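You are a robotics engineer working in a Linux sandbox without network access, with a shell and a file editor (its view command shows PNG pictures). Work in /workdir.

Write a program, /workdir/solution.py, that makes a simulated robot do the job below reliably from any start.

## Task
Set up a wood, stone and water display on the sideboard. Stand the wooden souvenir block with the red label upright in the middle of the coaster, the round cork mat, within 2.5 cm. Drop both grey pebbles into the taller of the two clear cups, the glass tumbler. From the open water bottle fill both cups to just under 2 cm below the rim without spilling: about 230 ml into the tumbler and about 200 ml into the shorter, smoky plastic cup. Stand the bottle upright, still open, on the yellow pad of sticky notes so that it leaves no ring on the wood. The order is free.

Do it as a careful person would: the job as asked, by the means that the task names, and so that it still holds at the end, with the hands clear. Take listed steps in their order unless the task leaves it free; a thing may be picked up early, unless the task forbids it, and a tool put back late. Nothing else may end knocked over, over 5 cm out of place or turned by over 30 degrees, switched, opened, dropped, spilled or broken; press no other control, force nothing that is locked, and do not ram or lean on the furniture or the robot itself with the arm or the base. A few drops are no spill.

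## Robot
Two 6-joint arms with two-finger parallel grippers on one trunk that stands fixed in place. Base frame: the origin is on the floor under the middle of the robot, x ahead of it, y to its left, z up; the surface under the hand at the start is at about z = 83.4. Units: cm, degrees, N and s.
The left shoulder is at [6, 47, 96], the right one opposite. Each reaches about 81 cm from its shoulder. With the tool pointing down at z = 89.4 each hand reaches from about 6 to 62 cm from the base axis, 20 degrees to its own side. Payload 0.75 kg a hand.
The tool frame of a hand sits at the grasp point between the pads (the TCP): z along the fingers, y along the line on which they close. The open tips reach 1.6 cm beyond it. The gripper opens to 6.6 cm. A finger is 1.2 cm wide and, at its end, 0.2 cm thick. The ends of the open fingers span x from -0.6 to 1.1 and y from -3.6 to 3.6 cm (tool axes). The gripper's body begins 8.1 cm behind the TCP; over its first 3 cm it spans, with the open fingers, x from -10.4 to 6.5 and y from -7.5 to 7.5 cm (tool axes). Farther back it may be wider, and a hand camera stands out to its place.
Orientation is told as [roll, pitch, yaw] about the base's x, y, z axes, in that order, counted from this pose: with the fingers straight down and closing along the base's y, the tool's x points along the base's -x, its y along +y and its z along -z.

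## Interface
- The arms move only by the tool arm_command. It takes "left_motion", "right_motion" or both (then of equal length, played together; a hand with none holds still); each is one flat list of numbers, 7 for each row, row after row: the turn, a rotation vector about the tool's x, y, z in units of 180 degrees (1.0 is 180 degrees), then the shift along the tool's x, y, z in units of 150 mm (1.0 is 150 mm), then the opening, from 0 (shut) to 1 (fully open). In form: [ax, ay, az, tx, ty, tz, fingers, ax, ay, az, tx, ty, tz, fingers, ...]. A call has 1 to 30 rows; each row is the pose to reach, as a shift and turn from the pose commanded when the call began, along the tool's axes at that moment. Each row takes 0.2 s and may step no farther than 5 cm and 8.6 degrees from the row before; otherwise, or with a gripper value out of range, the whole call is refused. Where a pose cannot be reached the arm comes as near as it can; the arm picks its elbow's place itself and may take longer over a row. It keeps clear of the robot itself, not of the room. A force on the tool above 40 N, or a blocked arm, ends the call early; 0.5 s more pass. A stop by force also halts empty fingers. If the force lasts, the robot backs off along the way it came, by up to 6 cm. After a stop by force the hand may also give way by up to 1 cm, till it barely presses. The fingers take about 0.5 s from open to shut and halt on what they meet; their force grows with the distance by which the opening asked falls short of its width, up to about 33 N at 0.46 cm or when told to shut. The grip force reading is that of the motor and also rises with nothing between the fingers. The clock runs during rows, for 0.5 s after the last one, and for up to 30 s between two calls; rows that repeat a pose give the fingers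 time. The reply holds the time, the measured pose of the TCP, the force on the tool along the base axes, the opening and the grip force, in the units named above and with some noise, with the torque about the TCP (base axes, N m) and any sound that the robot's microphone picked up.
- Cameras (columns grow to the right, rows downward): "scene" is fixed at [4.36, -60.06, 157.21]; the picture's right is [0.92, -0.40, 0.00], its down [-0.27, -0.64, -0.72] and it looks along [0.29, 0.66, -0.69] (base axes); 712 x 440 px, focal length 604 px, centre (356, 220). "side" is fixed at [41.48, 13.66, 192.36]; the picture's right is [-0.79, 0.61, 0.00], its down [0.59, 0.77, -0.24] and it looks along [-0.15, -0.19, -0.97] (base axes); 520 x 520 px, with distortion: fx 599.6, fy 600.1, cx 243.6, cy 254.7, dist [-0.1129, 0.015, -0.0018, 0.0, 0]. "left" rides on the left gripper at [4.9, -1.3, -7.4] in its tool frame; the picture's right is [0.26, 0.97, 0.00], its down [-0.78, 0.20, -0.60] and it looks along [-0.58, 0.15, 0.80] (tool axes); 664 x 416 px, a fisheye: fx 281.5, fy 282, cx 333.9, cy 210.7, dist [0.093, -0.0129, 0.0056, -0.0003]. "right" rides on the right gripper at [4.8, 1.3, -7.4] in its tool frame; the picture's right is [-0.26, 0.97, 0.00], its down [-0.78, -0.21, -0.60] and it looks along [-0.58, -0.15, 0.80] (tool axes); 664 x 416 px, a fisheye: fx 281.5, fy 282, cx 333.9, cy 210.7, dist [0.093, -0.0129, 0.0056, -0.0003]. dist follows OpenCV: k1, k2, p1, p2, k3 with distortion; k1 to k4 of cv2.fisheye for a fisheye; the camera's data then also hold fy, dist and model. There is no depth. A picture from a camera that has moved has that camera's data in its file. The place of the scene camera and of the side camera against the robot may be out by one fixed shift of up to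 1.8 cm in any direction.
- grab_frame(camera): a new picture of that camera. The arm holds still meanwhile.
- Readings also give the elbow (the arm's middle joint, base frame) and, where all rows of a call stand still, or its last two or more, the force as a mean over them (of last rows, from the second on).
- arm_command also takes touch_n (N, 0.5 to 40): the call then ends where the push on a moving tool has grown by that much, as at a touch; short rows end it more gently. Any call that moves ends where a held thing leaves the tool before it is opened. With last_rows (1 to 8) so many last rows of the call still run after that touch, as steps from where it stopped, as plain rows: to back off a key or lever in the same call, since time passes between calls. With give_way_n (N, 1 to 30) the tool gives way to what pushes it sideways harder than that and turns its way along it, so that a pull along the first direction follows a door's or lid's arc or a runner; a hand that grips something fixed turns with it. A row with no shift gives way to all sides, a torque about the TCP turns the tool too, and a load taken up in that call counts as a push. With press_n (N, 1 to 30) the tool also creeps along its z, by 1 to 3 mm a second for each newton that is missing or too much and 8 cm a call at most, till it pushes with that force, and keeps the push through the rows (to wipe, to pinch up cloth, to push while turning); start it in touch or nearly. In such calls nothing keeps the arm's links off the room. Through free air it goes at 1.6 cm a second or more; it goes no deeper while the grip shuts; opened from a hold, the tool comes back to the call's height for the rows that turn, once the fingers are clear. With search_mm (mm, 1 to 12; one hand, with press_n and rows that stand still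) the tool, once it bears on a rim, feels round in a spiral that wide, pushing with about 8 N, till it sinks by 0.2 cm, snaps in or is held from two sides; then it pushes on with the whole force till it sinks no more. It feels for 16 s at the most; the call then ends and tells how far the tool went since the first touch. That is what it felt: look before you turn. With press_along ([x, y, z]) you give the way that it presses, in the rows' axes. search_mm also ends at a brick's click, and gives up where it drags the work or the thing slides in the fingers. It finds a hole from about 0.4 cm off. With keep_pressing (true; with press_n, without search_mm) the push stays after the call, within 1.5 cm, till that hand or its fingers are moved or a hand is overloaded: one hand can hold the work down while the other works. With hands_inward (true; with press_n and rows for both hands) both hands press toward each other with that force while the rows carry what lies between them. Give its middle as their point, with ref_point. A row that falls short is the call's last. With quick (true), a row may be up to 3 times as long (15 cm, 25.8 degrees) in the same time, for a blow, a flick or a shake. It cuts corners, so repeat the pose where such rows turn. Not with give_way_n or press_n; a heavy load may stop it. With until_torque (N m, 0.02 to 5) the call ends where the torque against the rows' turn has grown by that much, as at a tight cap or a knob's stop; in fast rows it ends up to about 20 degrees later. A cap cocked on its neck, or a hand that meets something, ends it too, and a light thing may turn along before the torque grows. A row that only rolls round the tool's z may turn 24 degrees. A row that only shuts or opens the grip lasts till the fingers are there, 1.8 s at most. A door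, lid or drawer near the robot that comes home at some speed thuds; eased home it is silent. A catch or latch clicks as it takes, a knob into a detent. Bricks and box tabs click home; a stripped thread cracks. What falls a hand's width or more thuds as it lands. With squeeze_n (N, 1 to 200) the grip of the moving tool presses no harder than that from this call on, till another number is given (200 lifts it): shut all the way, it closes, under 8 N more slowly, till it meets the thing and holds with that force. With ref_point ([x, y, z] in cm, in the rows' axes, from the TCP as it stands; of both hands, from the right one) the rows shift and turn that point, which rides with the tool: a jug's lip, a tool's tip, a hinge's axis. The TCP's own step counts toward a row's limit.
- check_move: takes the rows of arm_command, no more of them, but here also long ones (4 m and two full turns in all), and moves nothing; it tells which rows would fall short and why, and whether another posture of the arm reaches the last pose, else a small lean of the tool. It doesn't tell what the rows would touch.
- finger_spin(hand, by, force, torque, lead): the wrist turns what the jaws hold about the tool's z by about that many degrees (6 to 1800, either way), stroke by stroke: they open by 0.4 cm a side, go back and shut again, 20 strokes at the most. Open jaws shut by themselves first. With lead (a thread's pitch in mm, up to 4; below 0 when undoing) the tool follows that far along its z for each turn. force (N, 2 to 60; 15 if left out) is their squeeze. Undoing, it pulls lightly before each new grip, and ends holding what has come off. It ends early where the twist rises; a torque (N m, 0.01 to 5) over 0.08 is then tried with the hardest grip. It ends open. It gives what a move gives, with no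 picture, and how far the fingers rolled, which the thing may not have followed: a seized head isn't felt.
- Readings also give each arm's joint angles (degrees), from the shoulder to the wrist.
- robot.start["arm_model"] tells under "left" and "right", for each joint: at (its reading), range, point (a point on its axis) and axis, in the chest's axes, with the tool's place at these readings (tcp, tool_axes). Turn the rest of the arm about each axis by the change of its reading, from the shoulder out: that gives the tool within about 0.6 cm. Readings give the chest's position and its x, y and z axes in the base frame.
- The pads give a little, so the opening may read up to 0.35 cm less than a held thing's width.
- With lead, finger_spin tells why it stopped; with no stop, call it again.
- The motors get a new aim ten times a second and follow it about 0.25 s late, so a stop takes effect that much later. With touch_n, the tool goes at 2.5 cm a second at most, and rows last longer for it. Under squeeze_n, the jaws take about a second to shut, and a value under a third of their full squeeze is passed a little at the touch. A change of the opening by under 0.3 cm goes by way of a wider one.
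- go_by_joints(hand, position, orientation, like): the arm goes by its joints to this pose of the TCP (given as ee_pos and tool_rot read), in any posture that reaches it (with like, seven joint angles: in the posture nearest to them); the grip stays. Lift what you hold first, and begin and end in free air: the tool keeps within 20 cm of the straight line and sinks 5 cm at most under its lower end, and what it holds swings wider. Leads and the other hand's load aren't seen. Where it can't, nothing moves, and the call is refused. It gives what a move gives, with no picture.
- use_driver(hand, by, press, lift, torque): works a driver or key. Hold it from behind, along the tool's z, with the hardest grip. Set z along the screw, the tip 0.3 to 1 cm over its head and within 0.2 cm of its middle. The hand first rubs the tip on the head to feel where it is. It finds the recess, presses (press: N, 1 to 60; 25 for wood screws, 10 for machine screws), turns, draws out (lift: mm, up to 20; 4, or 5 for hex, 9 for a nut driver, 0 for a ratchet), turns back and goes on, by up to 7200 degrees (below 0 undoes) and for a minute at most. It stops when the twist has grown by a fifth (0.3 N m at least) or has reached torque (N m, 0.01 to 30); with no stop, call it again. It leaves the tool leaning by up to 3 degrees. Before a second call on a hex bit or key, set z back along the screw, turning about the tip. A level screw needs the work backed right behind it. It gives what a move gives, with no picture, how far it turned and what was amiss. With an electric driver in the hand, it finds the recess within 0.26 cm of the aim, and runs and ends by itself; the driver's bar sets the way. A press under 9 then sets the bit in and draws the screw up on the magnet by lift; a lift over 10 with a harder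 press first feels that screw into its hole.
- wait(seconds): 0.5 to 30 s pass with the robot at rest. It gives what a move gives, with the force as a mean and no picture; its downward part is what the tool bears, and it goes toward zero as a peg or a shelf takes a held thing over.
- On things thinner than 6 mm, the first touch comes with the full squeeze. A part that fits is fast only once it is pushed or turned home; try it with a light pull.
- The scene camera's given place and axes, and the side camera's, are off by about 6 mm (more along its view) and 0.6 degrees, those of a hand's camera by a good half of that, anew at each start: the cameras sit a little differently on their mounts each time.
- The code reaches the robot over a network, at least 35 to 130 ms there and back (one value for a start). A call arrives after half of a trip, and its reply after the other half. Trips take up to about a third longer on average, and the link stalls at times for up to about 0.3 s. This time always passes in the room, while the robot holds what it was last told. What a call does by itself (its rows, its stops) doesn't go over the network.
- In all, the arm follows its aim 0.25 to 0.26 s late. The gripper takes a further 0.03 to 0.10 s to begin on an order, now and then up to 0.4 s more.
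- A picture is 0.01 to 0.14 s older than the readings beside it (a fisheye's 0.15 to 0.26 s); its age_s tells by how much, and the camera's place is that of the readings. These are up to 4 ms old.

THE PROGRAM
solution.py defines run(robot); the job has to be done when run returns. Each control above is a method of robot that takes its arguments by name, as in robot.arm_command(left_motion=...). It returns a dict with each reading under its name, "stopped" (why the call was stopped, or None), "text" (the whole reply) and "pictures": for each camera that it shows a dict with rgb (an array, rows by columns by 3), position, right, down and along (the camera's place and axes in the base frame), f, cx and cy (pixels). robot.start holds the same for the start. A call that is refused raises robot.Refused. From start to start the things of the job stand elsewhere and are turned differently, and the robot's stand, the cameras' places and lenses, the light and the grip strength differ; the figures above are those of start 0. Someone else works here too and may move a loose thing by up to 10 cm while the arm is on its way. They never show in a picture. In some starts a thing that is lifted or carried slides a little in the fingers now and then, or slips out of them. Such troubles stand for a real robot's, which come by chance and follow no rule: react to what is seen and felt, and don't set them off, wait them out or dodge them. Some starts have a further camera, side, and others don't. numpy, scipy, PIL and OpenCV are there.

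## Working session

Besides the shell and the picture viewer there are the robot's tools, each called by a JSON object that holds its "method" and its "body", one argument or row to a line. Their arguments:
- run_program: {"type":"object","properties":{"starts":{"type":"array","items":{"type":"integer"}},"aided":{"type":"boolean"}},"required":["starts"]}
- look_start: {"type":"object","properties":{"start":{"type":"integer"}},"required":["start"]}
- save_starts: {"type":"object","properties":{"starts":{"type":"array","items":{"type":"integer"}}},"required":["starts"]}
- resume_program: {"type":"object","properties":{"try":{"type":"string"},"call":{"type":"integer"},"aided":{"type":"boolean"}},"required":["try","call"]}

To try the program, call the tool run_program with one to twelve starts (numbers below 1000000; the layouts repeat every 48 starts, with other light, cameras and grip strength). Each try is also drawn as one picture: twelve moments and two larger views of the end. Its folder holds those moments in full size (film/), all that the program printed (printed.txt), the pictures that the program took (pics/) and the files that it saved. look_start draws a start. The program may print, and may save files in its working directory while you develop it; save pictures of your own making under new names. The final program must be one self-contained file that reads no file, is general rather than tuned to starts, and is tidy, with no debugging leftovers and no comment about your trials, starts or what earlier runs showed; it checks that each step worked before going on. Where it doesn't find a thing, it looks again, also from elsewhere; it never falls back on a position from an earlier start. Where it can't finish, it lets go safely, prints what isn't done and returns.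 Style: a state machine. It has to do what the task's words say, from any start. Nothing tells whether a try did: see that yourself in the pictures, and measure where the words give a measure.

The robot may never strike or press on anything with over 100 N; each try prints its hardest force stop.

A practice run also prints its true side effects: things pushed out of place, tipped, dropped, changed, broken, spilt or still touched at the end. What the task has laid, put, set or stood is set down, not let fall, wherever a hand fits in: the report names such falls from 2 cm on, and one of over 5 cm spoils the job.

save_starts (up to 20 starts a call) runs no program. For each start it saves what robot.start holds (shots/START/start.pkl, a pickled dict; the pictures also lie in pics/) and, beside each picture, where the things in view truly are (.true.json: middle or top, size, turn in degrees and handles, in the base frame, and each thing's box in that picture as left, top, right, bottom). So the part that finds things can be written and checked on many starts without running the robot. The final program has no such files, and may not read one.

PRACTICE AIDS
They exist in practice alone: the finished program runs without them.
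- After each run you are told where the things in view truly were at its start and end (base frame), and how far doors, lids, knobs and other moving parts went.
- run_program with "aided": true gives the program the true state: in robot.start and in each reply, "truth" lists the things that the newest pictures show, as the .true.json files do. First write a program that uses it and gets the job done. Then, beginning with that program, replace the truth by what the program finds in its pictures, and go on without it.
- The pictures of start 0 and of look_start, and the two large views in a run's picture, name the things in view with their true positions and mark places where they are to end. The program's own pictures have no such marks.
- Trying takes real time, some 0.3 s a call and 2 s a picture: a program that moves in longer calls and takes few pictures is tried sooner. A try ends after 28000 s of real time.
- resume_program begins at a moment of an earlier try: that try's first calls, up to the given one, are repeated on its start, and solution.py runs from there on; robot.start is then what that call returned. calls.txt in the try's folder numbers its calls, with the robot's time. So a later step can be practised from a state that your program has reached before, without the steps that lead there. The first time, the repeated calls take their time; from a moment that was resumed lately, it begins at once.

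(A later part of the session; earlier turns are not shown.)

```bash
cd /workdir && wc -l src/*.py && cat src/90_job.py
```

```text
    83 src/00_head.py
   150 src/10_view.py
    54 src/20_arm.py
   111 src/30_calib.py
   267 src/40_shapes.py
   208 src/50_plan.py
   102 src/55_scene.py
   295 src/60_hand.py
   182 src/70_choose.py
   140 src/80_water.py
   467 src/90_job.py
  2059 total
# ---------------------------------------------------------------- the job

# Poses high over the sideboard: x, y and z of the TCP, and the tool's heading and dip.
HOMES = {"left": (24, 44, 117, 0, 85), "right": (26, -46, 117, 0, 85)}
SURVEYS = (
    {"right": [(28, -46, 116, 0, 85), (28, -30, 116, 0, 85), (28, -14, 116, 0, 85), (26, -5, 113, 12, 78),
               (36, -14, 113.5, 2, 85), (37, -26, 115, 0, 88), (36, -41, 115, 0, 88)],
     "left": [(26, 30, 116, 0, 85), (26, 14, 116, 0, 85), (26, 5, 113, -12, 78)]},
    {"right": [(20, -38, 113, 15, 80), (20, -20, 113, 0, 80), (31, -11, 113, -30, 85), (35, -34, 113, 30, 85)],
     "left": [(20, 22, 113, 0, 80), (20, 5, 113, -20, 80), (31, 10, 113, -30, 85)]},
)
PATIENCE, WATCHER_SLACK = 5, 0.045
# Each task's wording, the thing that it moves and the thing that it needs for that.
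TASKS = {"block": ("stand the block on the coaster", "block", "coaster"),
         "pebble 1": ("drop one pebble into the tumbler", "pebble 1", "tumbler"),
         "pebble 2": ("drop the other pebble into the tumbler", "pebble 2", "tumbler"),
         "tumbler": ("fill the tumbler", "bottle", "tumbler"),
         "cup": ("fill the plastic cup", "bottle", "cup"),
         "bottle": ("stand the bottle on the pad", "bottle", "pad")}
# The point of a thing that is to stand on the middle of its support, and how far off it may be.
ANCHORS = {"block": (BLOCK_ANCHOR, 1.5), "bottle": (np.zeros(3), 1.2)}


def pose_of(values):
    return np.array(values[:3], float), tool_axes(*values[3:])


class Job:
    """A state machine: each state is a method that returns the next one."""

    def __init__(self, robot):
        self.robot = robot
        self.left, self.right = self.hands = Hand(robot, "left"), Hand(robot, "right")
        self.scene, self.water = Scene(), Water()
        self.views, self.surveys = [], list(SURVEYS)
        self.tasks, self.task, self.doubted, self.misses = list(TASKS), None, None, []
        self.failures = dict.fromkeys([None, *TASKS], 0)
        self.pours = dict.fromkeys(RIMS, 0)
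        self.pour_way = self.gauge = self.side_error = None

    def run(self):
        state = self.survey
        while state:
            try:
                state = state()
            except (Trouble, ValueError, self.robot.Refused) as trouble:
                print(f"Trouble: {trouble}.")
                self.failures[self.task] += 1
                state = self.recover if self.failures[self.task] < 2 * PATIENCE else None
        for task in self.tasks:
            print(f"Not done: {TASKS[task][0]}.")

    # -------------------------------------------------------- means that the states share

    def is_open(self, task):
        """Whether a task is still to be done, has not failed too often and has its things in sight."""
        return (task in self.tasks and self.failures[task] < PATIENCE
                and all(name in self.scene.places for name in TASKS[task][1:]))

    def other(self, hand):
        return self.left if hand is self.right else self.right

    def holder_of(self, name):
        return next((hand for hand in self.hands if hand.load == name), None)

    def standing(self, *without):
        """The places of the things that no hand holds."""
        return self.scene.without(self.left.load, self.right.load, *without)

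    def obstacles(self, hand, *without):
        return Obstacles(self.standing(*without), self.other(hand).room, self.doubted)

    def go_home(self, hand):
        home = inverse(hand.side, *pose_of(HOMES[hand.side]), 1)[0]
        if not hand.load and np.abs(hand.target - home).max() > 0.15:
            hand.travel(home, self.obstacles(hand))

    def uncovered(self, view, name):
        """A view for finding a thing, without what is being carried and, for a flat thing, what may stand over it."""
        flat = SHAPES[kind_of(name)].middle[2] < 1
        for cover in ("block", "bottle", "tumbler"):
            holder = self.holder_of(cover)
            if cover != name and (holder or (flat and cover in self.scene.places)):
                view = view.hiding(cover, *(holder.held_pose() if holder else self.scene.frame(cover)))
        return view

    def find(self, name, reaches=(0, 13, 13, 20, 30, 30)):
        """Look for a thing from one place after another, each time within a reach. Gives the views, if it is found."""
        views, guess = [], self.scene.places[name]
        for reach in reaches:
            eyes, places = [view.camera.place for view in views], self.standing() | {name: guess}
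            options = [(viewpoint(hand, name, places, self.other(hand).room, [70, 60, 80, 50, 40], [30, 36, 42, 49, 55],
                                  eyes, self.doubted), hand) for hand in self.hands if not hand.load]
            choice, hand = min(options, key=lambda option: option[0].cost)
            self.post(hand, choice, name)
            views.append(self.uncovered(hand.look(), name))
            guess, sure = self.scene.refind(name, views, reach, len(views) < 4) if reach else (guess, False)
            if sure:
                self.scene.places[name] = guess
                return views
        return None

    def missed_from(self, name):
        """The places from which a camera has missed a thing that was then found just where it had been."""
        return [eye for place, eye in self.misses if flat_distance(place, self.scene.places[name]) < 2.2]

    def confirm(self, name, view, slack=0.0):
        """A thing's origin and axes in a view. It is trouble if it is not where the move was planned for.

        Where the thing has proved hard to see, a fainter likeness will do.
        slack: so much difference for each cm of range is put down to the seeing hand, if the other one is to act.
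        """
        seen = self.scene.spot(name, self.uncovered(view, name), strictness=0.87 ** len(self.missed_from(name)))
        known = self.scene.frame(name)[0]
        slack *= np.linalg.norm(view.camera.place - known)
        if seen is None or flat_distance(seen[0], known) > 2.2 + slack / 2:
            self.doubted = name
            self.misses.append((known, view.camera.place))
            raise Trouble(f"the {name} is not where it was")
        share = 1 - slack / max(flat_distance(seen[0], known), slack, 0.01)
        self.scene.put(name, known + share * (seen[0] - known), seen[1])
        return seen

    def watch_pose(self, hand, name, room):
        """A pose from which a hand sees a thing while the other arm fills a room, and has not missed it before."""
        return viewpoint(hand, name, self.standing(), np.vstack([room, self.other(hand).room]),
                         [52, 45, 60, 36], [22, 26, 30, 35, 40, 46, 52], self.missed_from(name))

    def post(self, hand, choice, name):
        hand.set_fingers(FULL_OPENING)
        if np.abs(choice.or_trouble(f"look at the {name}").joints[0] - hand.target).max() > 0.01:
            hand.travel(choice.joints[0], self.obstacles(hand))

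    def carry(self, hand, place, axes, step=2.0, swing=5.0):
        """Take the held thing to a tool pose. The other arm goes home if it is in the way."""
        path = hand.route_to(hand.solve(place, axes), Obstacles(self.standing(), vague=self.doubted))
        if (Obstacles({}, self.other(hand).room).distance(hand.body.centres(path)) - hand.body.radii).min() < 3.0:
            self.go_home(self.other(hand))
        hand.follow(path, step, swing)

    def hover(self, hand, choice):
        """Bring the held thing over its support, and look at both. Gives the middle of the support's top."""
        watcher, (support, height) = self.other(hand), SUPPORTS[hand.load]
        self.carry(hand, choice.places[0] + HOVER * UP, choice.axes[0])
        hand.settle(0.4)
        room = Body(hand.side, FULL_OPENING).room(choice.joints)
        self.post(watcher, self.watch_pose(watcher, support, room), support)
        view = watcher.look()
        self.confirm(support, view, WATCHER_SLACK)
        hand.check_grip(view if hand.load == "block" else hand.look())
        return on_table(self.scene.places[support], height)

    def set_down(self, hand, origin, axes, way_out):
        """Stand the held thing at a pose, let go and leave by steps from there."""
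        name, (place, tool) = hand.load, hand.tool_for(origin, axes)
        hand.touch_down(place, tool, 2.4)
        self.scene.put(name, *hand.held_pose())
        hand.way_out = [(hand.pose[0] + step, tool) for step in way_out]
        hand.release()
        hand.back_out()

    def tip(self, tilt, swing):
        """Tilt the bottle over the cup, and reckon what runs out meanwhile."""
        hand, name = self.right, self.task
        tilts = np.linspace(tilt_of(hand.goal[1] @ hand.grip[1]), tilt, 8)[1:]
        before, then = hand.tilt, hand.time
        hand.catch_up(0.5)
        poses = pouring_poses(hand.grip, name, self.scene.places[name], self.pour_way, tilts)
        hand.follow(hand.solve(*poses), swing=swing)
        self.water.run(name, (before, hand.tilt), hand.time - then)

    def pebble_is_in(self, view=None):
        """Whether a view from above shows one more pebble in the tumbler than have been dropped before."""
        if not view:
            eye = viewpoint(self.right, "tumbler", self.standing(), self.left.room, [85, 75], [20, 24, 28])
            self.post(self.right, eye, "tumbler")
        still_out = sum(kind_of(task) == "pebble" for task in self.tasks)
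        return self.scene.pebbles_inside(view or self.right.look()) > 2 - still_out

    def read_level(self, calm):
        scores = self.gauge.scores(self.left.look(still=False), self.right.room)
        self.water.weigh(self.task, self.gauge.levels, scores, calm)

    # -------------------------------------------------------- states that look and decide

    def survey(self):
        """Photograph the sideboard from above with both hands, calibrate the arms and find the things."""
        self.views = self.views or [hand.view_of(self.robot.start["pictures"][hand.side]) for hand in self.hands]
        poses = self.surveys.pop(0)
        self.left.line(*pose_of(HOMES["left"]))
        for hand in (self.right, self.left):
            for values in poses[hand.side]:
                hand.line(*pose_of(values))
                self.views.append(hand.look())
            hand.line(*pose_of(HOMES[hand.side]))
        for hand, offsets in zip(self.hands, calibrate_arms(self.views).values()):
            hand.target, hand.offsets = hand.target + offsets - hand.offsets, offsets
        self.scene.survey(self.views)
        missing = [name for name in (*NEEDED, "chest", "wall") if name not in self.scene.places]
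        if missing:
            print(f"Not seen: {', '.join(missing)}.")
        return self.survey if missing and self.surveys else self.choose

    def choose(self):
        """Take up the next task that is open."""
        self.task = next(filter(self.is_open, self.tasks), None)
        thing = self.task and TASKS[self.task][1]
        if any(hand.load not in (None, thing) for hand in self.hands):
            self.task = None
            return self.put_back
        if not self.task:
            return self.finish
        if not self.holder_of(thing):
            return {"block": self.pick_block, "pebble": self.pick_pebble, "bottle": self.pick_bottle}[kind_of(thing)]
        return {"block": self.place_block, "pebble": self.drop_pebble, "tumbler": self.aim_bottle,
                "cup": self.aim_bottle, "bottle": self.place_bottle}[kind_of(self.task)]

    def recover(self):
        """Come to a safe pose after trouble, and look for what is not where it was thought to be."""
        for hand in self.hands:
            if hand.load and not hand.holds:
                self.doubted, hand.way_out = hand.load, []
                self.scene.put(hand.load, *hand.held_pose())
                hand.release()
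            if hand.load == "bottle" and hand.tilt > POUR_TILTS[0] + 5 and self.task in RIMS:
                self.tip(POUR_TILTS[0], 6.0)
            if not hand.load and hand.opening == 0:
                hand.set_fingers(PEBBLE_OPENING if kind_of(self.task or "block") == "pebble" else FULL_OPENING)
            hand.back_out()
            if (self.doubted and hand.load in (None, *LOAD_BALLS)) or hand.halted:
                hand.rise(29.0 if self.doubted == "bottle" else 22.0, Obstacles(self.standing(self.doubted),
                                                                               self.other(hand).room))
            if hand.halted and hand.load not in LOAD_BALLS:
                hand.take_posture(hand.target)
        if self.doubted and self.failures[self.task] < PATIENCE and not self.find(self.doubted):
            if kind_of(self.doubted) != "pebble" or not self.pebble_is_in():
                raise Trouble(f"the {self.doubted} is not to be seen")
            self.tasks.remove(self.doubted)
            del self.scene.places[self.doubted]
        self.doubted = None
        return self.survey if self.surveys and not self.scene.places else self.choose

    def check_stand(self):
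        """See that the thing that was set down stands on the middle of its support."""
        name = self.task
        support, (anchor, tolerance) = SUPPORTS[name][0], ANCHORS[name]
        views = self.find(name)
        if not views:
            raise Trouble(f"the {name} is not to be seen")
        if not any(self.scene.spot(support, self.uncovered(view, support)) for view in views):
            self.find(support, (0, 13))
        origin, axes = self.scene.frame(name)
        if flat_distance(origin + axes @ anchor, self.scene.places[support]) > tolerance:
            raise Trouble(f"the {name} is not in the middle of the {support}")
        self.tasks.remove(name)
        return self.choose

    def put_back(self):
        """Return a held thing to where it was taken from, to give it up or to take it anew."""
        hand = self.left if self.left.load else self.right
        frame = self.scene.frame(hand.load)
        place, tool = hand.tool_for(*frame)
        self.carry(hand, place + HOVER * UP, tool)
        self.set_down(hand, *frame, [back - place for back, _ in hand.way_in])
        return self.choose

    def finish(self):
        for hand in self.hands:
            self.go_home(hand)

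    # -------------------------------------------------------- the block

    def pick_block(self):
        pose, spot = self.scene.places["block"], on_table(self.scene.places["coaster"], COASTER_HEIGHT)
        obstacles = Obstacles(self.scene.without("block", "coaster"))
        choice, hand = min(((block_pick(hand, pose, spot, obstacles), hand) for hand in self.hands),
                           key=lambda option: option[0].cost)
        choice.or_trouble("grasp the block")
        self.go_home(self.other(hand))
        hand.set_fingers(FULL_OPENING)
        hand.travel(choice.joints[0], self.obstacles(hand))
        for back in (4.5, 0.0):
            origin, axes = self.confirm("block", hand.look())
            place, tool, width, _ = (column[choice.values] for column in block_grasps(self.scene.places["block"]))
            place = place + (origin[2] - TABLE) * UP
            hand.way_out = [(place - STAND_OFF * tool[:, 2], tool)]
            hand.line(place - back * tool[:, 2], tool, step=1.5)
            hand.settle()
        hand.grasp("block", origin, axes, (width - 0.7, width + 0.7), [FULL_SQUEEZE])
        hand.shift(HOVER * UP, step=1.0)
        hand.settle(0.5)
        return self.place_block

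    def place_block(self):
        hand = self.holder_of("block")
        yaw = np.radians(heading_of(hand.held_pose()[1][:, 0]))
        choice = block_set_down(hand, hand.grip, on_table(self.scene.places["coaster"], COASTER_HEIGHT), yaw,
                                Obstacles(self.standing("coaster")), (hand.bend,))
        if not choice.has_room:
            self.failures["block"] += 1
            return self.put_back
        middle, axes = self.hover(hand, choice), about(2, choice.values)
        self.set_down(hand, middle - axes @ BLOCK_ANCHOR, axes, choice.places[1:] - choice.places[0])
        return self.check_stand

    # -------------------------------------------------------- the pebbles

    def pick_pebble(self):
        hand, name = self.right, self.task
        choice = pebble_pick(hand, self.scene.places[name], Obstacles(self.scene.without(name)), self.missed_from(name))
        if choice.cost > 30 and self.is_open("bottle"):
            if pebble_pick(hand, self.scene.places[name], Obstacles(self.scene.without(name, "bottle"))).cost < 30:
                self.tasks.sort(key=lambda task: task != "bottle")
                return self.choose
        choice.or_trouble("grasp the pebble")
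        self.go_home(self.left)
        hand.set_fingers(PEBBLE_OPENING)
        hand.travel(choice.joints[0], self.obstacles(hand))
        tool = choice.axes[0]
        for _ in range(2):
            origin, axes = self.confirm(name, hand.look())
            off, near, _, place, _ = pebble_way(origin, tool)
            hand.way_out = [(near, tool), (off, tool)]
            hand.line(near, tool, step=1.5)
            hand.settle(0.3, 2)
        hand.touch_down(place, tool, 0.8)
        hand.ease()
        hand.grasp(name, origin, axes, (1.0, 3.2), [7, 14, 25])
        hand.shift(HOVER * UP, step=1.0)
        return self.drop_pebble

    def drop_pebble(self):
        hand, name = self.right, self.task
        choice = pebble_drop(hand, self.scene.places["tumbler"], Obstacles(self.standing("tumbler")))
        self.carry(hand, choice.or_trouble("reach into the tumbler").places[0], choice.axes[0], swing=7.0)
        tool = choice.axes[0]
        for back in (3.5, 0.0):
            origin = self.confirm("tumbler", hand.look())[0]
            place = origin + (TUMBLER_RIM[0] - 0.8) * UP - tool @ [0.45, 0, 0]
            hand.way_out = [(place - STAND_OFF * tool[:, 2], tool)]
            hand.line(place - back * tool[:, 2], tool, step=1.2)
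            hand.settle(0.3)
        hand.release()
        self.scene.put(name, origin, np.eye(3))
        hand.back_out()
        return self.check_pebble

    def check_pebble(self):
        """See the pebble in the tumbler, or else make sure that it does not lie beside it."""
        name = self.task
        if not (self.pebble_is_in(self.right.look()) or self.pebble_is_in()) and self.find(name, (0, 0, 13)):
            raise Trouble("the pebble fell beside the tumbler")
        del self.scene.places[name]
        self.tasks.remove(name)
        return self.choose

    # -------------------------------------------------------- the bottle

    def bottle_pick(self):
        """The grasp that suits the bottle's place and all that is still to be done with it."""
        places, obstacles = self.scene.places, Obstacles(self.scene.without("bottle"))
        spot, options = self.scene.frame("bottle")[0], []
        for dip, bend in itertools.product((10, 20), (1, -1)):
            grip = bottle_grip(dip)
            later = [pour_choice(grip, name, places[name], obstacles, bend)
                     for name in RIMS if name in self.tasks and name in places]
            if "pad" in places:
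                later.append(bottle_stand(grip, on_table(places["pad"], PAD_HEIGHT), obstacles, bend))
            ahead = sum(choice.costs_from(STAND_YAWS) for choice in later)
            options.append(bottle_stand(grip, spot, obstacles, bend, np.minimum(ahead / 2, 60)))
        return min(options, key=lambda choice: choice.cost).or_trouble("grasp the bottle")

    def pick_bottle(self):
        """The fingers hardly span the bottle, so they come in at its cone and slide down.

        Where the hand meets the bottle tells how far the arm errs when it comes from the side.
        """
        hand, choice, known = self.right, self.bottle_pick(), self.scene.frame("bottle")[0]
        self.go_home(self.left)
        hand.set_fingers(FULL_OPENING)
        hand.travel(choice.joints[-1], self.obstacles(hand))
        tool, outward = choice.axes[0], unit(choice.places[2] - choice.places[1])
        for back, height in ((4.5, CONE_HEIGHT), (0.0, CONE_HEIGHT), (0.0, 14.5)):
            origin, axes = self.confirm("bottle", hand.look())
            cone = origin + CONE_HEIGHT * axes[:, 2]
            hand.way_out = [(cone + back * outward, tool), (cone + STAND_OFF * outward, tool)]
            hand.line(origin + height * axes[:, 2] + back * outward, tool, step=1.2)
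            hand.settle(0.4 if back else 0.12)
        hand.line(origin + GRASP_HEIGHT * axes[:, 2], step=0.5)
        hand.settle(0.2, 2)
        self.side_error = 0.8 * np.clip(origin - known, -1.3, 1.3) * [1, 1, 0]
        if "bottle" not in self.tasks:
            self.tasks.append("bottle")
        axes = axes @ about(2, choice.values - self.scene.places["bottle"][2])
        self.scene.put("bottle", origin, axes)
        hand.grasp("bottle", origin, axes, (5.4, 6.4), [FULL_SQUEEZE])
        hand.shift(HOVER * UP, step=0.8)
        hand.settle(0.5)
        return self.choose

    def aim_bottle(self):
        """Bring the bottle's lip over a cup, from a side that leaves the other hand a good view of the level."""
        hand, name, others = self.right, self.task, self.standing()
        hand.check_grip(hand.look())
        options = []
        for _ in range(4):
            ways = [choice.values[0] for choice, _ in options]
            choice = pour_choice(hand.grip, name, others[name], Obstacles(others), hand.bend, ways, hand.heading)
            options.append((choice, self.watch_pose(self.left, name, hand.body.room(choice.joints[[0, 2, 4, 5]]))))
        choice, eye = min(options, key=lambda option: option[0].cost + option[1].cost)
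        self.pour_way = choice.or_trouble(f"pour into the {name}").values
        self.post(self.left, eye, name)
        self.confirm(name, self.left.look(), WATCHER_SLACK)
        self.carry(hand, choice.places[0], choice.axes[0], step=1.5, swing=3.5)
        hand.settle(0.4)
        hand.check_grip(hand.look())
        self.post(self.left, eye, name)
        view = self.left.look()
        self.gauge = Gauge(name, view, *self.confirm(name, view, WATCHER_SLACK))
        self.water.doubt_tilt()
        return self.pour

    def pour(self):
        """Keep a thin stream running, which dwindles as the level nears its mark.

        A ruffled surface may deceive, so a long pour ends short of the mark, for a look at the calm water.
        """
        hand, name, water = self.right, self.task, self.water
        short = PAUSE_SHORT if water.missing(name) > 2 * PAUSE_SHORT else 0.0
        self.pours[name] += 1
        self.tip(max(water.tilt_for(1.5) - 2, POUR_TILTS[0]), 3.0)
        for count in range(1, 61):
            missing = water.missing(name, 0.7) - short
            if missing < 3:
                break
            self.tip(min(water.tilt_for(np.clip(missing / 3, 5.5, 15)), hand.tilt + 2.5), 8.0)
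            if count % (3 if missing > 70 else 2) == 0 and water.running(name) and water.missing(name, 0.7) > short + 8:
                self.read_level(calm=False)
        self.tip(hand.tilt - 14, 8.0)
        self.tip(POUR_TILTS[0], 4.0)
        return self.check_level

    def check_level(self):
        """Read the level once the water is calm, and top the cup up if it is short and the bottle is not empty."""
        name, water = self.task, self.water
        self.right.rest(0.9)
        self.read_level(calm=True)
        if water.missing(name) > 7 and self.pours[name] < PATIENCE and np.median(water.content) > 5:
            return self.pour
        if abs(water.missing(name)) < 20:
            self.tasks.remove(name)
        else:
            print(f"The {name} has {-water.missing(name):+.0f} ml against its mark.")
            self.failures[name] = PATIENCE
        return self.choose

    def place_bottle(self):
        hand = self.right
        choice = bottle_stand(hand.grip, on_table(self.scene.places["pad"], PAD_HEIGHT), Obstacles(self.standing()),
                              hand.bend, turning(STAND_YAWS, hand.heading)).or_trouble("stand the bottle on the pad")
        middle = self.hover(hand, choice) + self.side_error
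        self.set_down(hand, middle, about(2, choice.values), choice.places[1:] - choice.places[0])
        return self.check_stand


def run(robot):
    Job(robot).run()
```

```bash
cd /workdir && cat src/00_head.py src/20_arm.py src/50_plan.py
```

```text
"""Set up the wood, stone and water display on the sideboard.

All lengths are in cm and all places in the robot's base frame.
"""
import copy
import itertools

import cv2
import numpy as np
from scipy.optimize import least_squares
from scipy.sparse.csgraph import dijkstra
from scipy.spatial.transform import Rotation

TABLE, TABLE_DEPTH = 83.4, 33.0
AHEAD, UP = np.array([1.0, 0.0, 0.0]), np.array([0.0, 0.0, 1.0])
TOOL_DOWN = np.diag([-1.0, 1.0, -1.0])
FULL_OPENING, FULL_SQUEEZE = 6.6, 200
CHANCE = np.random.default_rng(0)


# ---------------------------------------------------------------- geometry

def unit(v):
    v = np.asarray(v, float)
    return v / (np.linalg.norm(v, axis=-1, keepdims=True) + 1e-12)


def turn(rotvec):
    """Rotation matrices of rotation vectors (radians)."""
    return Rotation.from_rotvec(np.array(rotvec, float)).as_matrix()


def turn_of(matrix):
    """Rotation vectors (radians) of rotation matrices."""
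    return Rotation.from_matrix(matrix).as_rotvec()


def heading_of(v):
    return float(np.degrees(np.arctan2(v[1], v[0])))


def tilt_of(axes):
    return float(np.degrees(np.arccos(min(axes[2, 2], 1.0))))


def tool_axes(heading, dip, roll=0.0):
    """Axes of a tool that points to a heading, dips below the level and is rolled about itself."""
    angles = np.stack(np.broadcast_arrays(heading, 90.0 + np.asarray(dip), roll), -1)
    return Rotation.from_euler("ZYZ", angles, degrees=True).as_matrix()


def on_table(xy, height=0.0):
    return np.insert(np.asarray(xy, float)[..., :2], 2, TABLE + height, axis=-1)


def flat_distance(a, b):
    return float(np.hypot(a[0] - b[0], a[1] - b[1]))


def polyline(corners, spacing, closed=False):
    """Points and tangents along the straight pieces between corners."""
    corners = np.asarray(corners, float)
    if closed:
        corners = np.vstack([corners, corners[:1]])
    points, tangents = [], []
    for a, b in zip(corners[:-1], corners[1:]):
        count = max(2, int(round(np.linalg.norm(b - a) / spacing)))
        points.append(a + (b - a) * ((np.arange(count) + 0.5) / count)[:, None])
        tangents.append(np.tile(unit(b - a), (count, 1)))
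    return np.vstack(points), np.vstack(tangents)


def circle(radius, height, count):
    """Points and tangents of a level circle round the z axis."""
    a = (np.arange(count) + 0.5) * 2 * np.pi / count
    return (np.c_[radius * np.cos(a), radius * np.sin(a), np.full(count, float(height))],
            np.c_[-np.sin(a), np.cos(a), np.zeros(count)])


def joined(*parts):
    return tuple(np.concatenate(column, axis=-2) for column in zip(*parts))


# ---------------------------------------------------------------- the arms' kinematics

JOINT_RANGES = np.radians([[-175, 175], [-104, 70], [2, 178], [-175, 175], [-105, 126], [-175, 175]])
UPPER_ARM, ELBOW_OFFSET, FOREARM, WRIST_TO_TCP = 30.0, 5.95, 30.0, 19.97
SHOULDERS = {"left": np.array([6.0, 47.0, 96.0]), "right": np.array([6.0, -47.0, 96.0])}
JOINT_SIGNS = {"left": np.array([-1, 1, 1, -1, 1, -1]), "right": np.ones(6)}


def about(axis, angles):
    """Rotation matrices about the base's y (1) or z (2) axis, for angles of any array shape."""
    a, b = (axis + 1) % 3, (axis + 2) % 3
    matrix = np.zeros(np.shape(angles) + (3, 3))
    matrix[..., axis, axis] = 1
    matrix[..., a, a] = matrix[..., b, b] = np.cos(angles)
    matrix[..., b, a] = np.sin(angles)
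    matrix[..., a, b] = -np.sin(angles)
    return matrix


def forward(side, joints):
    """The TCP, the tool's axes and the elbow for joint angles."""
    q = np.moveaxis(joints * JOINT_SIGNS[side], -1, 0)
    upper = about(2, q[0]) @ about(1, q[1])
    elbow = SHOULDERS[side] + upper @ [ELBOW_OFFSET, 0, UPPER_ARM]
    fore = upper @ about(1, q[2])
    axes = fore @ about(2, q[3]) @ about(1, q[4]) @ about(2, q[5])
    return elbow + FOREARM * fore[..., 2] + WRIST_TO_TCP * axes[..., 2], axes, elbow


def spare_of(joints):
    """The degrees that a posture spares to the joints' ends, and to where the wrist stands right over the shoulder."""
    shoulder, elbow = joints[..., 1], joints[..., 2]
    outward = ELBOW_OFFSET * np.cos(shoulder) + UPPER_ARM * np.sin(shoulder) + FOREARM * np.sin(shoulder + elbow)
    ends = np.minimum(joints - JOINT_RANGES[:, 0], JOINT_RANGES[:, 1] - joints).min(-1)
    return np.minimum(np.degrees(ends), 3.0 * (outward - 5.0))


def inverse(side, place, axes, bend):
    """Joint angles for tool poses with the wrist bent one way (1) or the other (-1), and the degrees they spare."""
    wrist = place - WRIST_TO_TCP * axes[..., 2] - SHOULDERS[side]
    upper, lean = np.hypot(ELBOW_OFFSET, UPPER_ARM), np.arctan2(ELBOW_OFFSET, UPPER_ARM)
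    cosine = ((wrist ** 2).sum(-1) - upper ** 2 - FOREARM ** 2) / (2 * upper * FOREARM)
    knee = np.arccos(np.clip(cosine, -1, 1))
    q1 = np.arctan2(wrist[..., 1], wrist[..., 0])
    q2 = (np.arctan2(np.hypot(wrist[..., 0], wrist[..., 1]), wrist[..., 2]) - lean
          - np.arctan2(FOREARM * np.sin(knee), upper + FOREARM * np.cos(knee)))
    hand = np.swapaxes(about(2, q1) @ about(1, q2 + knee + lean), -1, -2) @ axes
    joints = np.stack([q1, q2, knee + lean, np.arctan2(bend * hand[..., 1, 2], bend * hand[..., 0, 2]),
                       bend * np.arccos(np.clip(hand[..., 2, 2], -1, 1)),
                       np.arctan2(bend * hand[..., 2, 1], -bend * hand[..., 2, 0])], -1) * JOINT_SIGNS[side]
    spare_reach = 4.0 * (upper + FOREARM - 0.5 - np.linalg.norm(wrist, axis=-1))
    return joints, np.minimum(np.minimum(spare_of(joints), spare_reach), np.degrees(np.abs(joints[..., 4]) - 0.15))


# ---------------------------------------------------------------- obstacles and routes

class Trouble(Exception):
    """A step did not work as it should."""


def prism(x=0.0, y=0.0, half_x=0.0, half_y=0.0, radius=0.0, top=0.0, bottom=-99.0):
    """An upright solid over a rectangle that is widened by a radius."""
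    return [x, y, half_x, half_y, radius, bottom, top]


SOLIDS = {
    "coaster": [prism(radius=5.0, top=COASTER_HEIGHT)],
    "pad": [prism(half_x=3.8, half_y=3.8, top=PAD_HEIGHT)],
    "lid": [prism(radius=1.6, top=1.3)],
    "pebble": [prism(radius=1.3, top=PEBBLE_HEIGHT)],
    "block": [prism(half_x=2.5, half_y=5.0, top=4.0), prism(y=0.9, half_y=2.0, radius=0.5, bottom=4.0, top=8.6),
              prism(y=HEADSTOCK_Y, half_y=2.3, radius=0.6, bottom=4.0, top=12.5)],
    "tumbler": [prism(radius=4.0, top=TUMBLER_RIM[0])],
    "cup": [prism(radius=3.8, top=CUP_RIM[0])],
    "bottle": [prism(radius=3.2, top=15.0), prism(radius=2.6, bottom=10.0, top=17.5),
               prism(radius=1.8, bottom=10.0, top=BOTTLE_HEIGHT)],
    "trophy": [prism(radius=3.0, top=3.5), prism(radius=2.0, top=19.4)],
    # The chest, its knobs, the lens and the body of the camera on it, and the room of the ship beside it.
    "chest": [prism(half_x=6.9, half_y=11.2, top=12.6), prism(x=-7.4, half_y=3.0, radius=1.1, top=10.0),
              prism(x=-4.0, y=-5.4, half_x=3.9, half_y=3.6, top=20.0),
              prism(x=0.5, y=-4.4, half_x=3.5, half_y=6.5, top=22.7),
              prism(y=26.0, half_x=7.0, half_y=12.0, top=41.0), prism(y=48.0, half_x=12.6, half_y=24.0, top=41.0)],
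    # The wall behind the sideboard's back edge, and the picture that hangs on it.
    "wall": [prism(x=51.0, half_x=50.0, half_y=200.0, top=200.0),
             prism(x=47.0, half_x=50.0, half_y=200.0, bottom=32.0, top=200.0)],
    "lamp": [prism(x=4.0, half_x=7.0, radius=1.5, top=200.0)],
}

# Balls (x, y, z, radius) that fill a held thing, in its own frame.
BOTTLE_BALLS = np.array([(0, 0, 3.2, 3.2), (0, 0, 6.5, 3.3), (0, 0, 10, 3.3), (0, 0, 13.2, 3.2), (0, 0, 16.2, 2.3),
                         (0, 0, 18.3, 1.6), (0, 0, 20.1, 1.6)] + [(*p[:2], 1.0, 1.0) for p in dots(2.3, 0, 8)])
BLOCK_BALLS = np.array([(x, y, z, 1.1) for x in (-1.6, 1.6) for y in (-4.1, 0, 4.1) for z in (1.1, 3.0)]
                       + [(0, HEADSTOCK_Y + y, 10.5, 2.0) for y in (-1.3, 1.3)] + [(0, 0.9, 6.3, 2.4)])
NO_BALLS = np.zeros((0, 4))
LOAD_BALLS = {"bottle": BOTTLE_BALLS, "block": BLOCK_BALLS}


def placed_balls(name, origin, axes):
    balls = LOAD_BALLS.get(name, NO_BALLS)
    return np.c_[origin + balls[:, :3] @ axes.T, balls[:, 3]]


def gripper_balls(side, opening):
    """Balls in tool axes that fill a hand: the two fingertips first."""
    finger = (0.45, 0.2, 1.0, 0.7), (0.3, 0.6, -0.8, 1.1), (0, 1.2, -3.0, 1.7), (0, 1.5, -5.6, 2.4)
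    fingers = [(x, way * (opening / 2 + y), z, r) for x, y, z, r in finger for way in (-1, 1)]
    rail = [(x, y, -9.1, 1.7) for x in (-1.3, 1.3) for y in (-6.0, -3.0, 0, 3.0, 6.0)]
    lens = 1.3 if side == "right" else -1.3
    rest = [(-8.7, 0, -11.5, 3.0), (-4.5, 0, -11.5, 2.5), (4.7, lens, -8.8, 2.2),
            (0, 0, -13.0, 3.6), (0, 0, -16.5, 3.6), (0, 0, -WRIST_TO_TCP, 4.0)]
    return np.array(fingers + rail + rest)


class Body:
    """An arm with its hand and load as balls. Fingertips and load may come down to the sideboard."""

    def __init__(self, side, opening, load=NO_BALLS):
        hand = gripper_balls(side, opening)
        self.side, self.balls = side, np.vstack([hand, load])
        self.shares = np.linspace(0.15, 1, 7)[:, None]
        self.radii = np.r_[self.balls[:, 3], np.linspace(3.8, 5.5, 7), [5.0] * 3]
        self.leeway = np.zeros(len(self.radii))
        self.leeway[:4], self.leeway[len(hand):len(self.balls)] = 3.0, 1.0

    def centres(self, joints):
        tcp, axes, elbow = forward(self.side, joints)
        hand = tcp[..., None, :] + self.balls[:, :3] @ np.swapaxes(axes, -1, -2)
        wrist, elbow = (tcp - WRIST_TO_TCP * axes[..., 2])[..., None, :], elbow[..., None, :]
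        upper = elbow + (SHOULDERS[self.side] - elbow) * np.array([[0.25], [0.5], [0.75]])
        return np.concatenate([hand, wrist + (elbow - wrist) * self.shares, upper], -2)

    def room(self, joints):
        """The balls that the arm fills at one posture or at several."""
        centres = self.centres(joints)
        return np.c_[centres.reshape(-1, 3), np.resize(self.radii, centres.shape[:-1]).ravel()]


class Obstacles:
    """The known things as solids, and balls that stand for the other arm. A vague thing may be anywhere near."""

    def __init__(self, places, balls=NO_BALLS, vague=None):
        self.solids, self.balls = [], balls
        self.front = places["wall"][0] - TABLE_DEPTH if "wall" in places else 0.0
        for name, (x, y, yaw) in places.items():
            cos, sin = np.cos(yaw), np.sin(yaw)
            for dx, dy, half_x, half_y, radius, bottom, top in SOLIDS[kind_of(name)]:
                self.solids.append((x + cos * dx - sin * dy, y + sin * dx + cos * dy, cos, sin, half_x, half_y,
                                    radius + 10.0 * (name == vague), bottom, top))

    def distance(self, points):
        x, y, z = np.moveaxis(np.asarray(points - TABLE * UP, np.float32), -1, 0).copy()
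        nearest = np.full(x.shape, 99.0, np.float32)
        for cx, cy, cos, sin, half_x, half_y, radius, bottom, top in np.array(self.solids, np.float32):
            u = np.abs((x - cx) * cos + (y - cy) * sin) - half_x
            v = np.abs((y - cy) * cos - (x - cx) * sin) - half_y
            flat = np.hypot(np.maximum(u, 0), np.maximum(v, 0)) + np.minimum(np.maximum(u, v), 0) - radius
            upright = np.maximum(z - top, bottom - z)
            nearest = np.minimum(nearest, np.hypot(np.maximum(flat, 0), np.maximum(upright, 0))
                                 + np.minimum(np.maximum(flat, upright), 0))
        for bx, by, bz, radius in np.array(self.balls - [0, 0, TABLE, 0], np.float32):
            nearest = np.minimum(nearest, np.sqrt((x - bx) ** 2 + (y - by) ** 2 + (z - bz) ** 2) - radius)
        return nearest

    def gap(self, body, joints):
        """How far an arm stays from everything."""
        centres = body.centres(joints)
        return (np.minimum(self.distance(centres), centres[..., 2] - TABLE + body.leeway) - body.radii).min(-1)

    def exposure(self, points, load):
        """How bad it would be to lose a load at these points: worse high up and near the sideboard's front edge.

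        A pebble bounces and rolls, the farther the longer its fall.
        """
        height = points[..., 2] - TABLE
        scatter = 4.0 if load in LOAD_BALLS else 1.8 * np.clip(height - 2.0, 2.0, 11.0)
        return 0.05 * np.maximum(height - 12, 0) + 0.3 * np.clip(self.front + scatter - points[..., 0], 0, 2 * scatter)


def kind_of(name):
    return name.split()[0]


def strain(gap, spare, wanted=3.0):
    """What a pose costs by being near to things or to the arm's limits; over 100 where it will not do."""
    return (np.maximum(wanted - gap, 0) ** 2 + 30 * np.maximum(0.8 - gap, 0) + 100 * (gap < 0.1)
            + np.maximum(14 - spare, 0) ** 2 / 25 + np.clip(8 - spare, 0, 6) ** 2 / 3 + 1000 * (spare < 2))


def jumps(joints):
    """Whether a joint would have to swing round between poses that follow each other."""
    return (np.abs(np.diff(joints, axis=-2)) > 1.3).any((-1, -2))


def rate(body, obstacles, places, axes, bend):
    """Joint angles and cost of candidates, each a row of tool poses."""
    joints, spare = inverse(body.side, places, np.broadcast_to(axes, places.shape + (3,)), bend)
    costs = np.full(len(joints), 2000.0)
    fine = (spare.min(1) >= 2) & ~jumps(joints)
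    if fine.any():
        each = strain(obstacles.gap(body, joints[fine]), spare[fine])
        costs[fine] = 0.7 * each.max(1) + 0.3 * each.mean(1)
    return joints, costs


class Route:
    """Finds a short and clear way between two states, which solve turns into joint angles and spare degrees."""

    def __init__(self, body, obstacles, ends, solve, jitter, load=None):
        self.body, self.obstacles, self.ends, self.solve = body, obstacles, np.array(ends), solve
        self.jitter, self.load, self.wanted_gap = jitter, load, 3.5 if load else 5.0
        joints, spare = solve(self.ends)
        self.least_gap, self.least_spare = min(*obstacles.gap(body, joints), 0.8) - 0.25, min(*spare, 1.0) - 1

    def judge(self, corners, steps):
        """Cost, joint angles and gaps of ways through rows of corners. A way that will not do costs infinitely."""
        share = (np.arange(steps) / steps)[:, None]
        legs = corners[:, :-1, None] + np.diff(corners, axis=1)[:, :, None] * share
        joints, spare = self.solve(np.concatenate([legs.reshape(len(legs), -1, legs.shape[-1]), corners[:, -1:]], 1))
        tcp, gap = forward(self.body.side, joints)[0], self.obstacles.gap(self.body, joints)
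        length = np.linalg.norm(np.diff(tcp, axis=1), axis=2) + 8 * np.linalg.norm(np.diff(joints, axis=1), axis=2)
        toll = 0.3 * np.minimum(strain(gap, spare, self.wanted_gap), 200)
        if self.load:
            toll += self.obstacles.exposure(tcp, self.load)
        fine = (gap.min(1) >= self.least_gap) & (spare.min(1) >= self.least_spare) & ~jumps(joints)
        return np.where(fine, (length * (1 + (toll[:, 1:] + toll[:, :-1]) / 2)).sum(1), np.inf), joints, gap

    def rough(self, scale):
        """The corners of the cheapest way through a net of random states, if there is one."""
        start, goal = self.ends
        draws = start + (goal - start) * (CHANCE.uniform(size=(600, 1)) + CHANCE.normal(0, 0.12, (600, len(start))))
        draws += CHANCE.normal(size=draws.shape) * self.jitter * scale
        joints, spare = self.solve(draws)
        nodes = np.vstack([self.ends, draws[(spare > 4) & (self.obstacles.gap(self.body, joints) > 1.5)][:44]])
        pairs = np.array(list(itertools.combinations(range(len(nodes)), 2)))
        costs = np.zeros((len(nodes), len(nodes)))
        costs[tuple(pairs.T)] = self.judge(nodes[pairs], 12)[0] + 3
        previous, way = dijkstra(costs, directed=False, indices=1, return_predecessors=True)[1], [0]
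        while way[-1] > 1 or len(way) == 1:
            way.append(previous[way[-1]])
        return nodes[way] if way[-1] == 1 else None

    def polished(self, corners):
        while len(corners) < 4:
            corners = np.insert(corners, 1, corners[:2].mean(0), axis=0)
        for scale in (0.6, 0.4, 0.25, 0.15):
            draws = CHANCE.normal(size=(90, *corners.shape)) + CHANCE.normal(size=(90, 1, corners.shape[1]))
            draws[0] = draws[:, 0] = draws[:, -1] = 0
            ways = corners + 0.7 * scale * draws * self.jitter
            corners = ways[np.argmin(self.judge(ways, 12)[0])]
        return corners

    def path(self):
        cost, joints, gap = self.judge(self.ends[None], 90)
        if cost[0] < np.inf and gap.min() >= self.wanted_gap and not self.load:
            return joints[0]
        for scale in (1.0, 1.8, 1.4, 2.6, 2.0):
            corners = self.rough(scale)
            if corners is not None:
                cost, joints, _ = self.judge(self.polished(corners)[None], 30)
                if cost[0] < np.inf:
                    return joints[0]
        raise Trouble(f"no clear way for the {self.body.side} arm")
```

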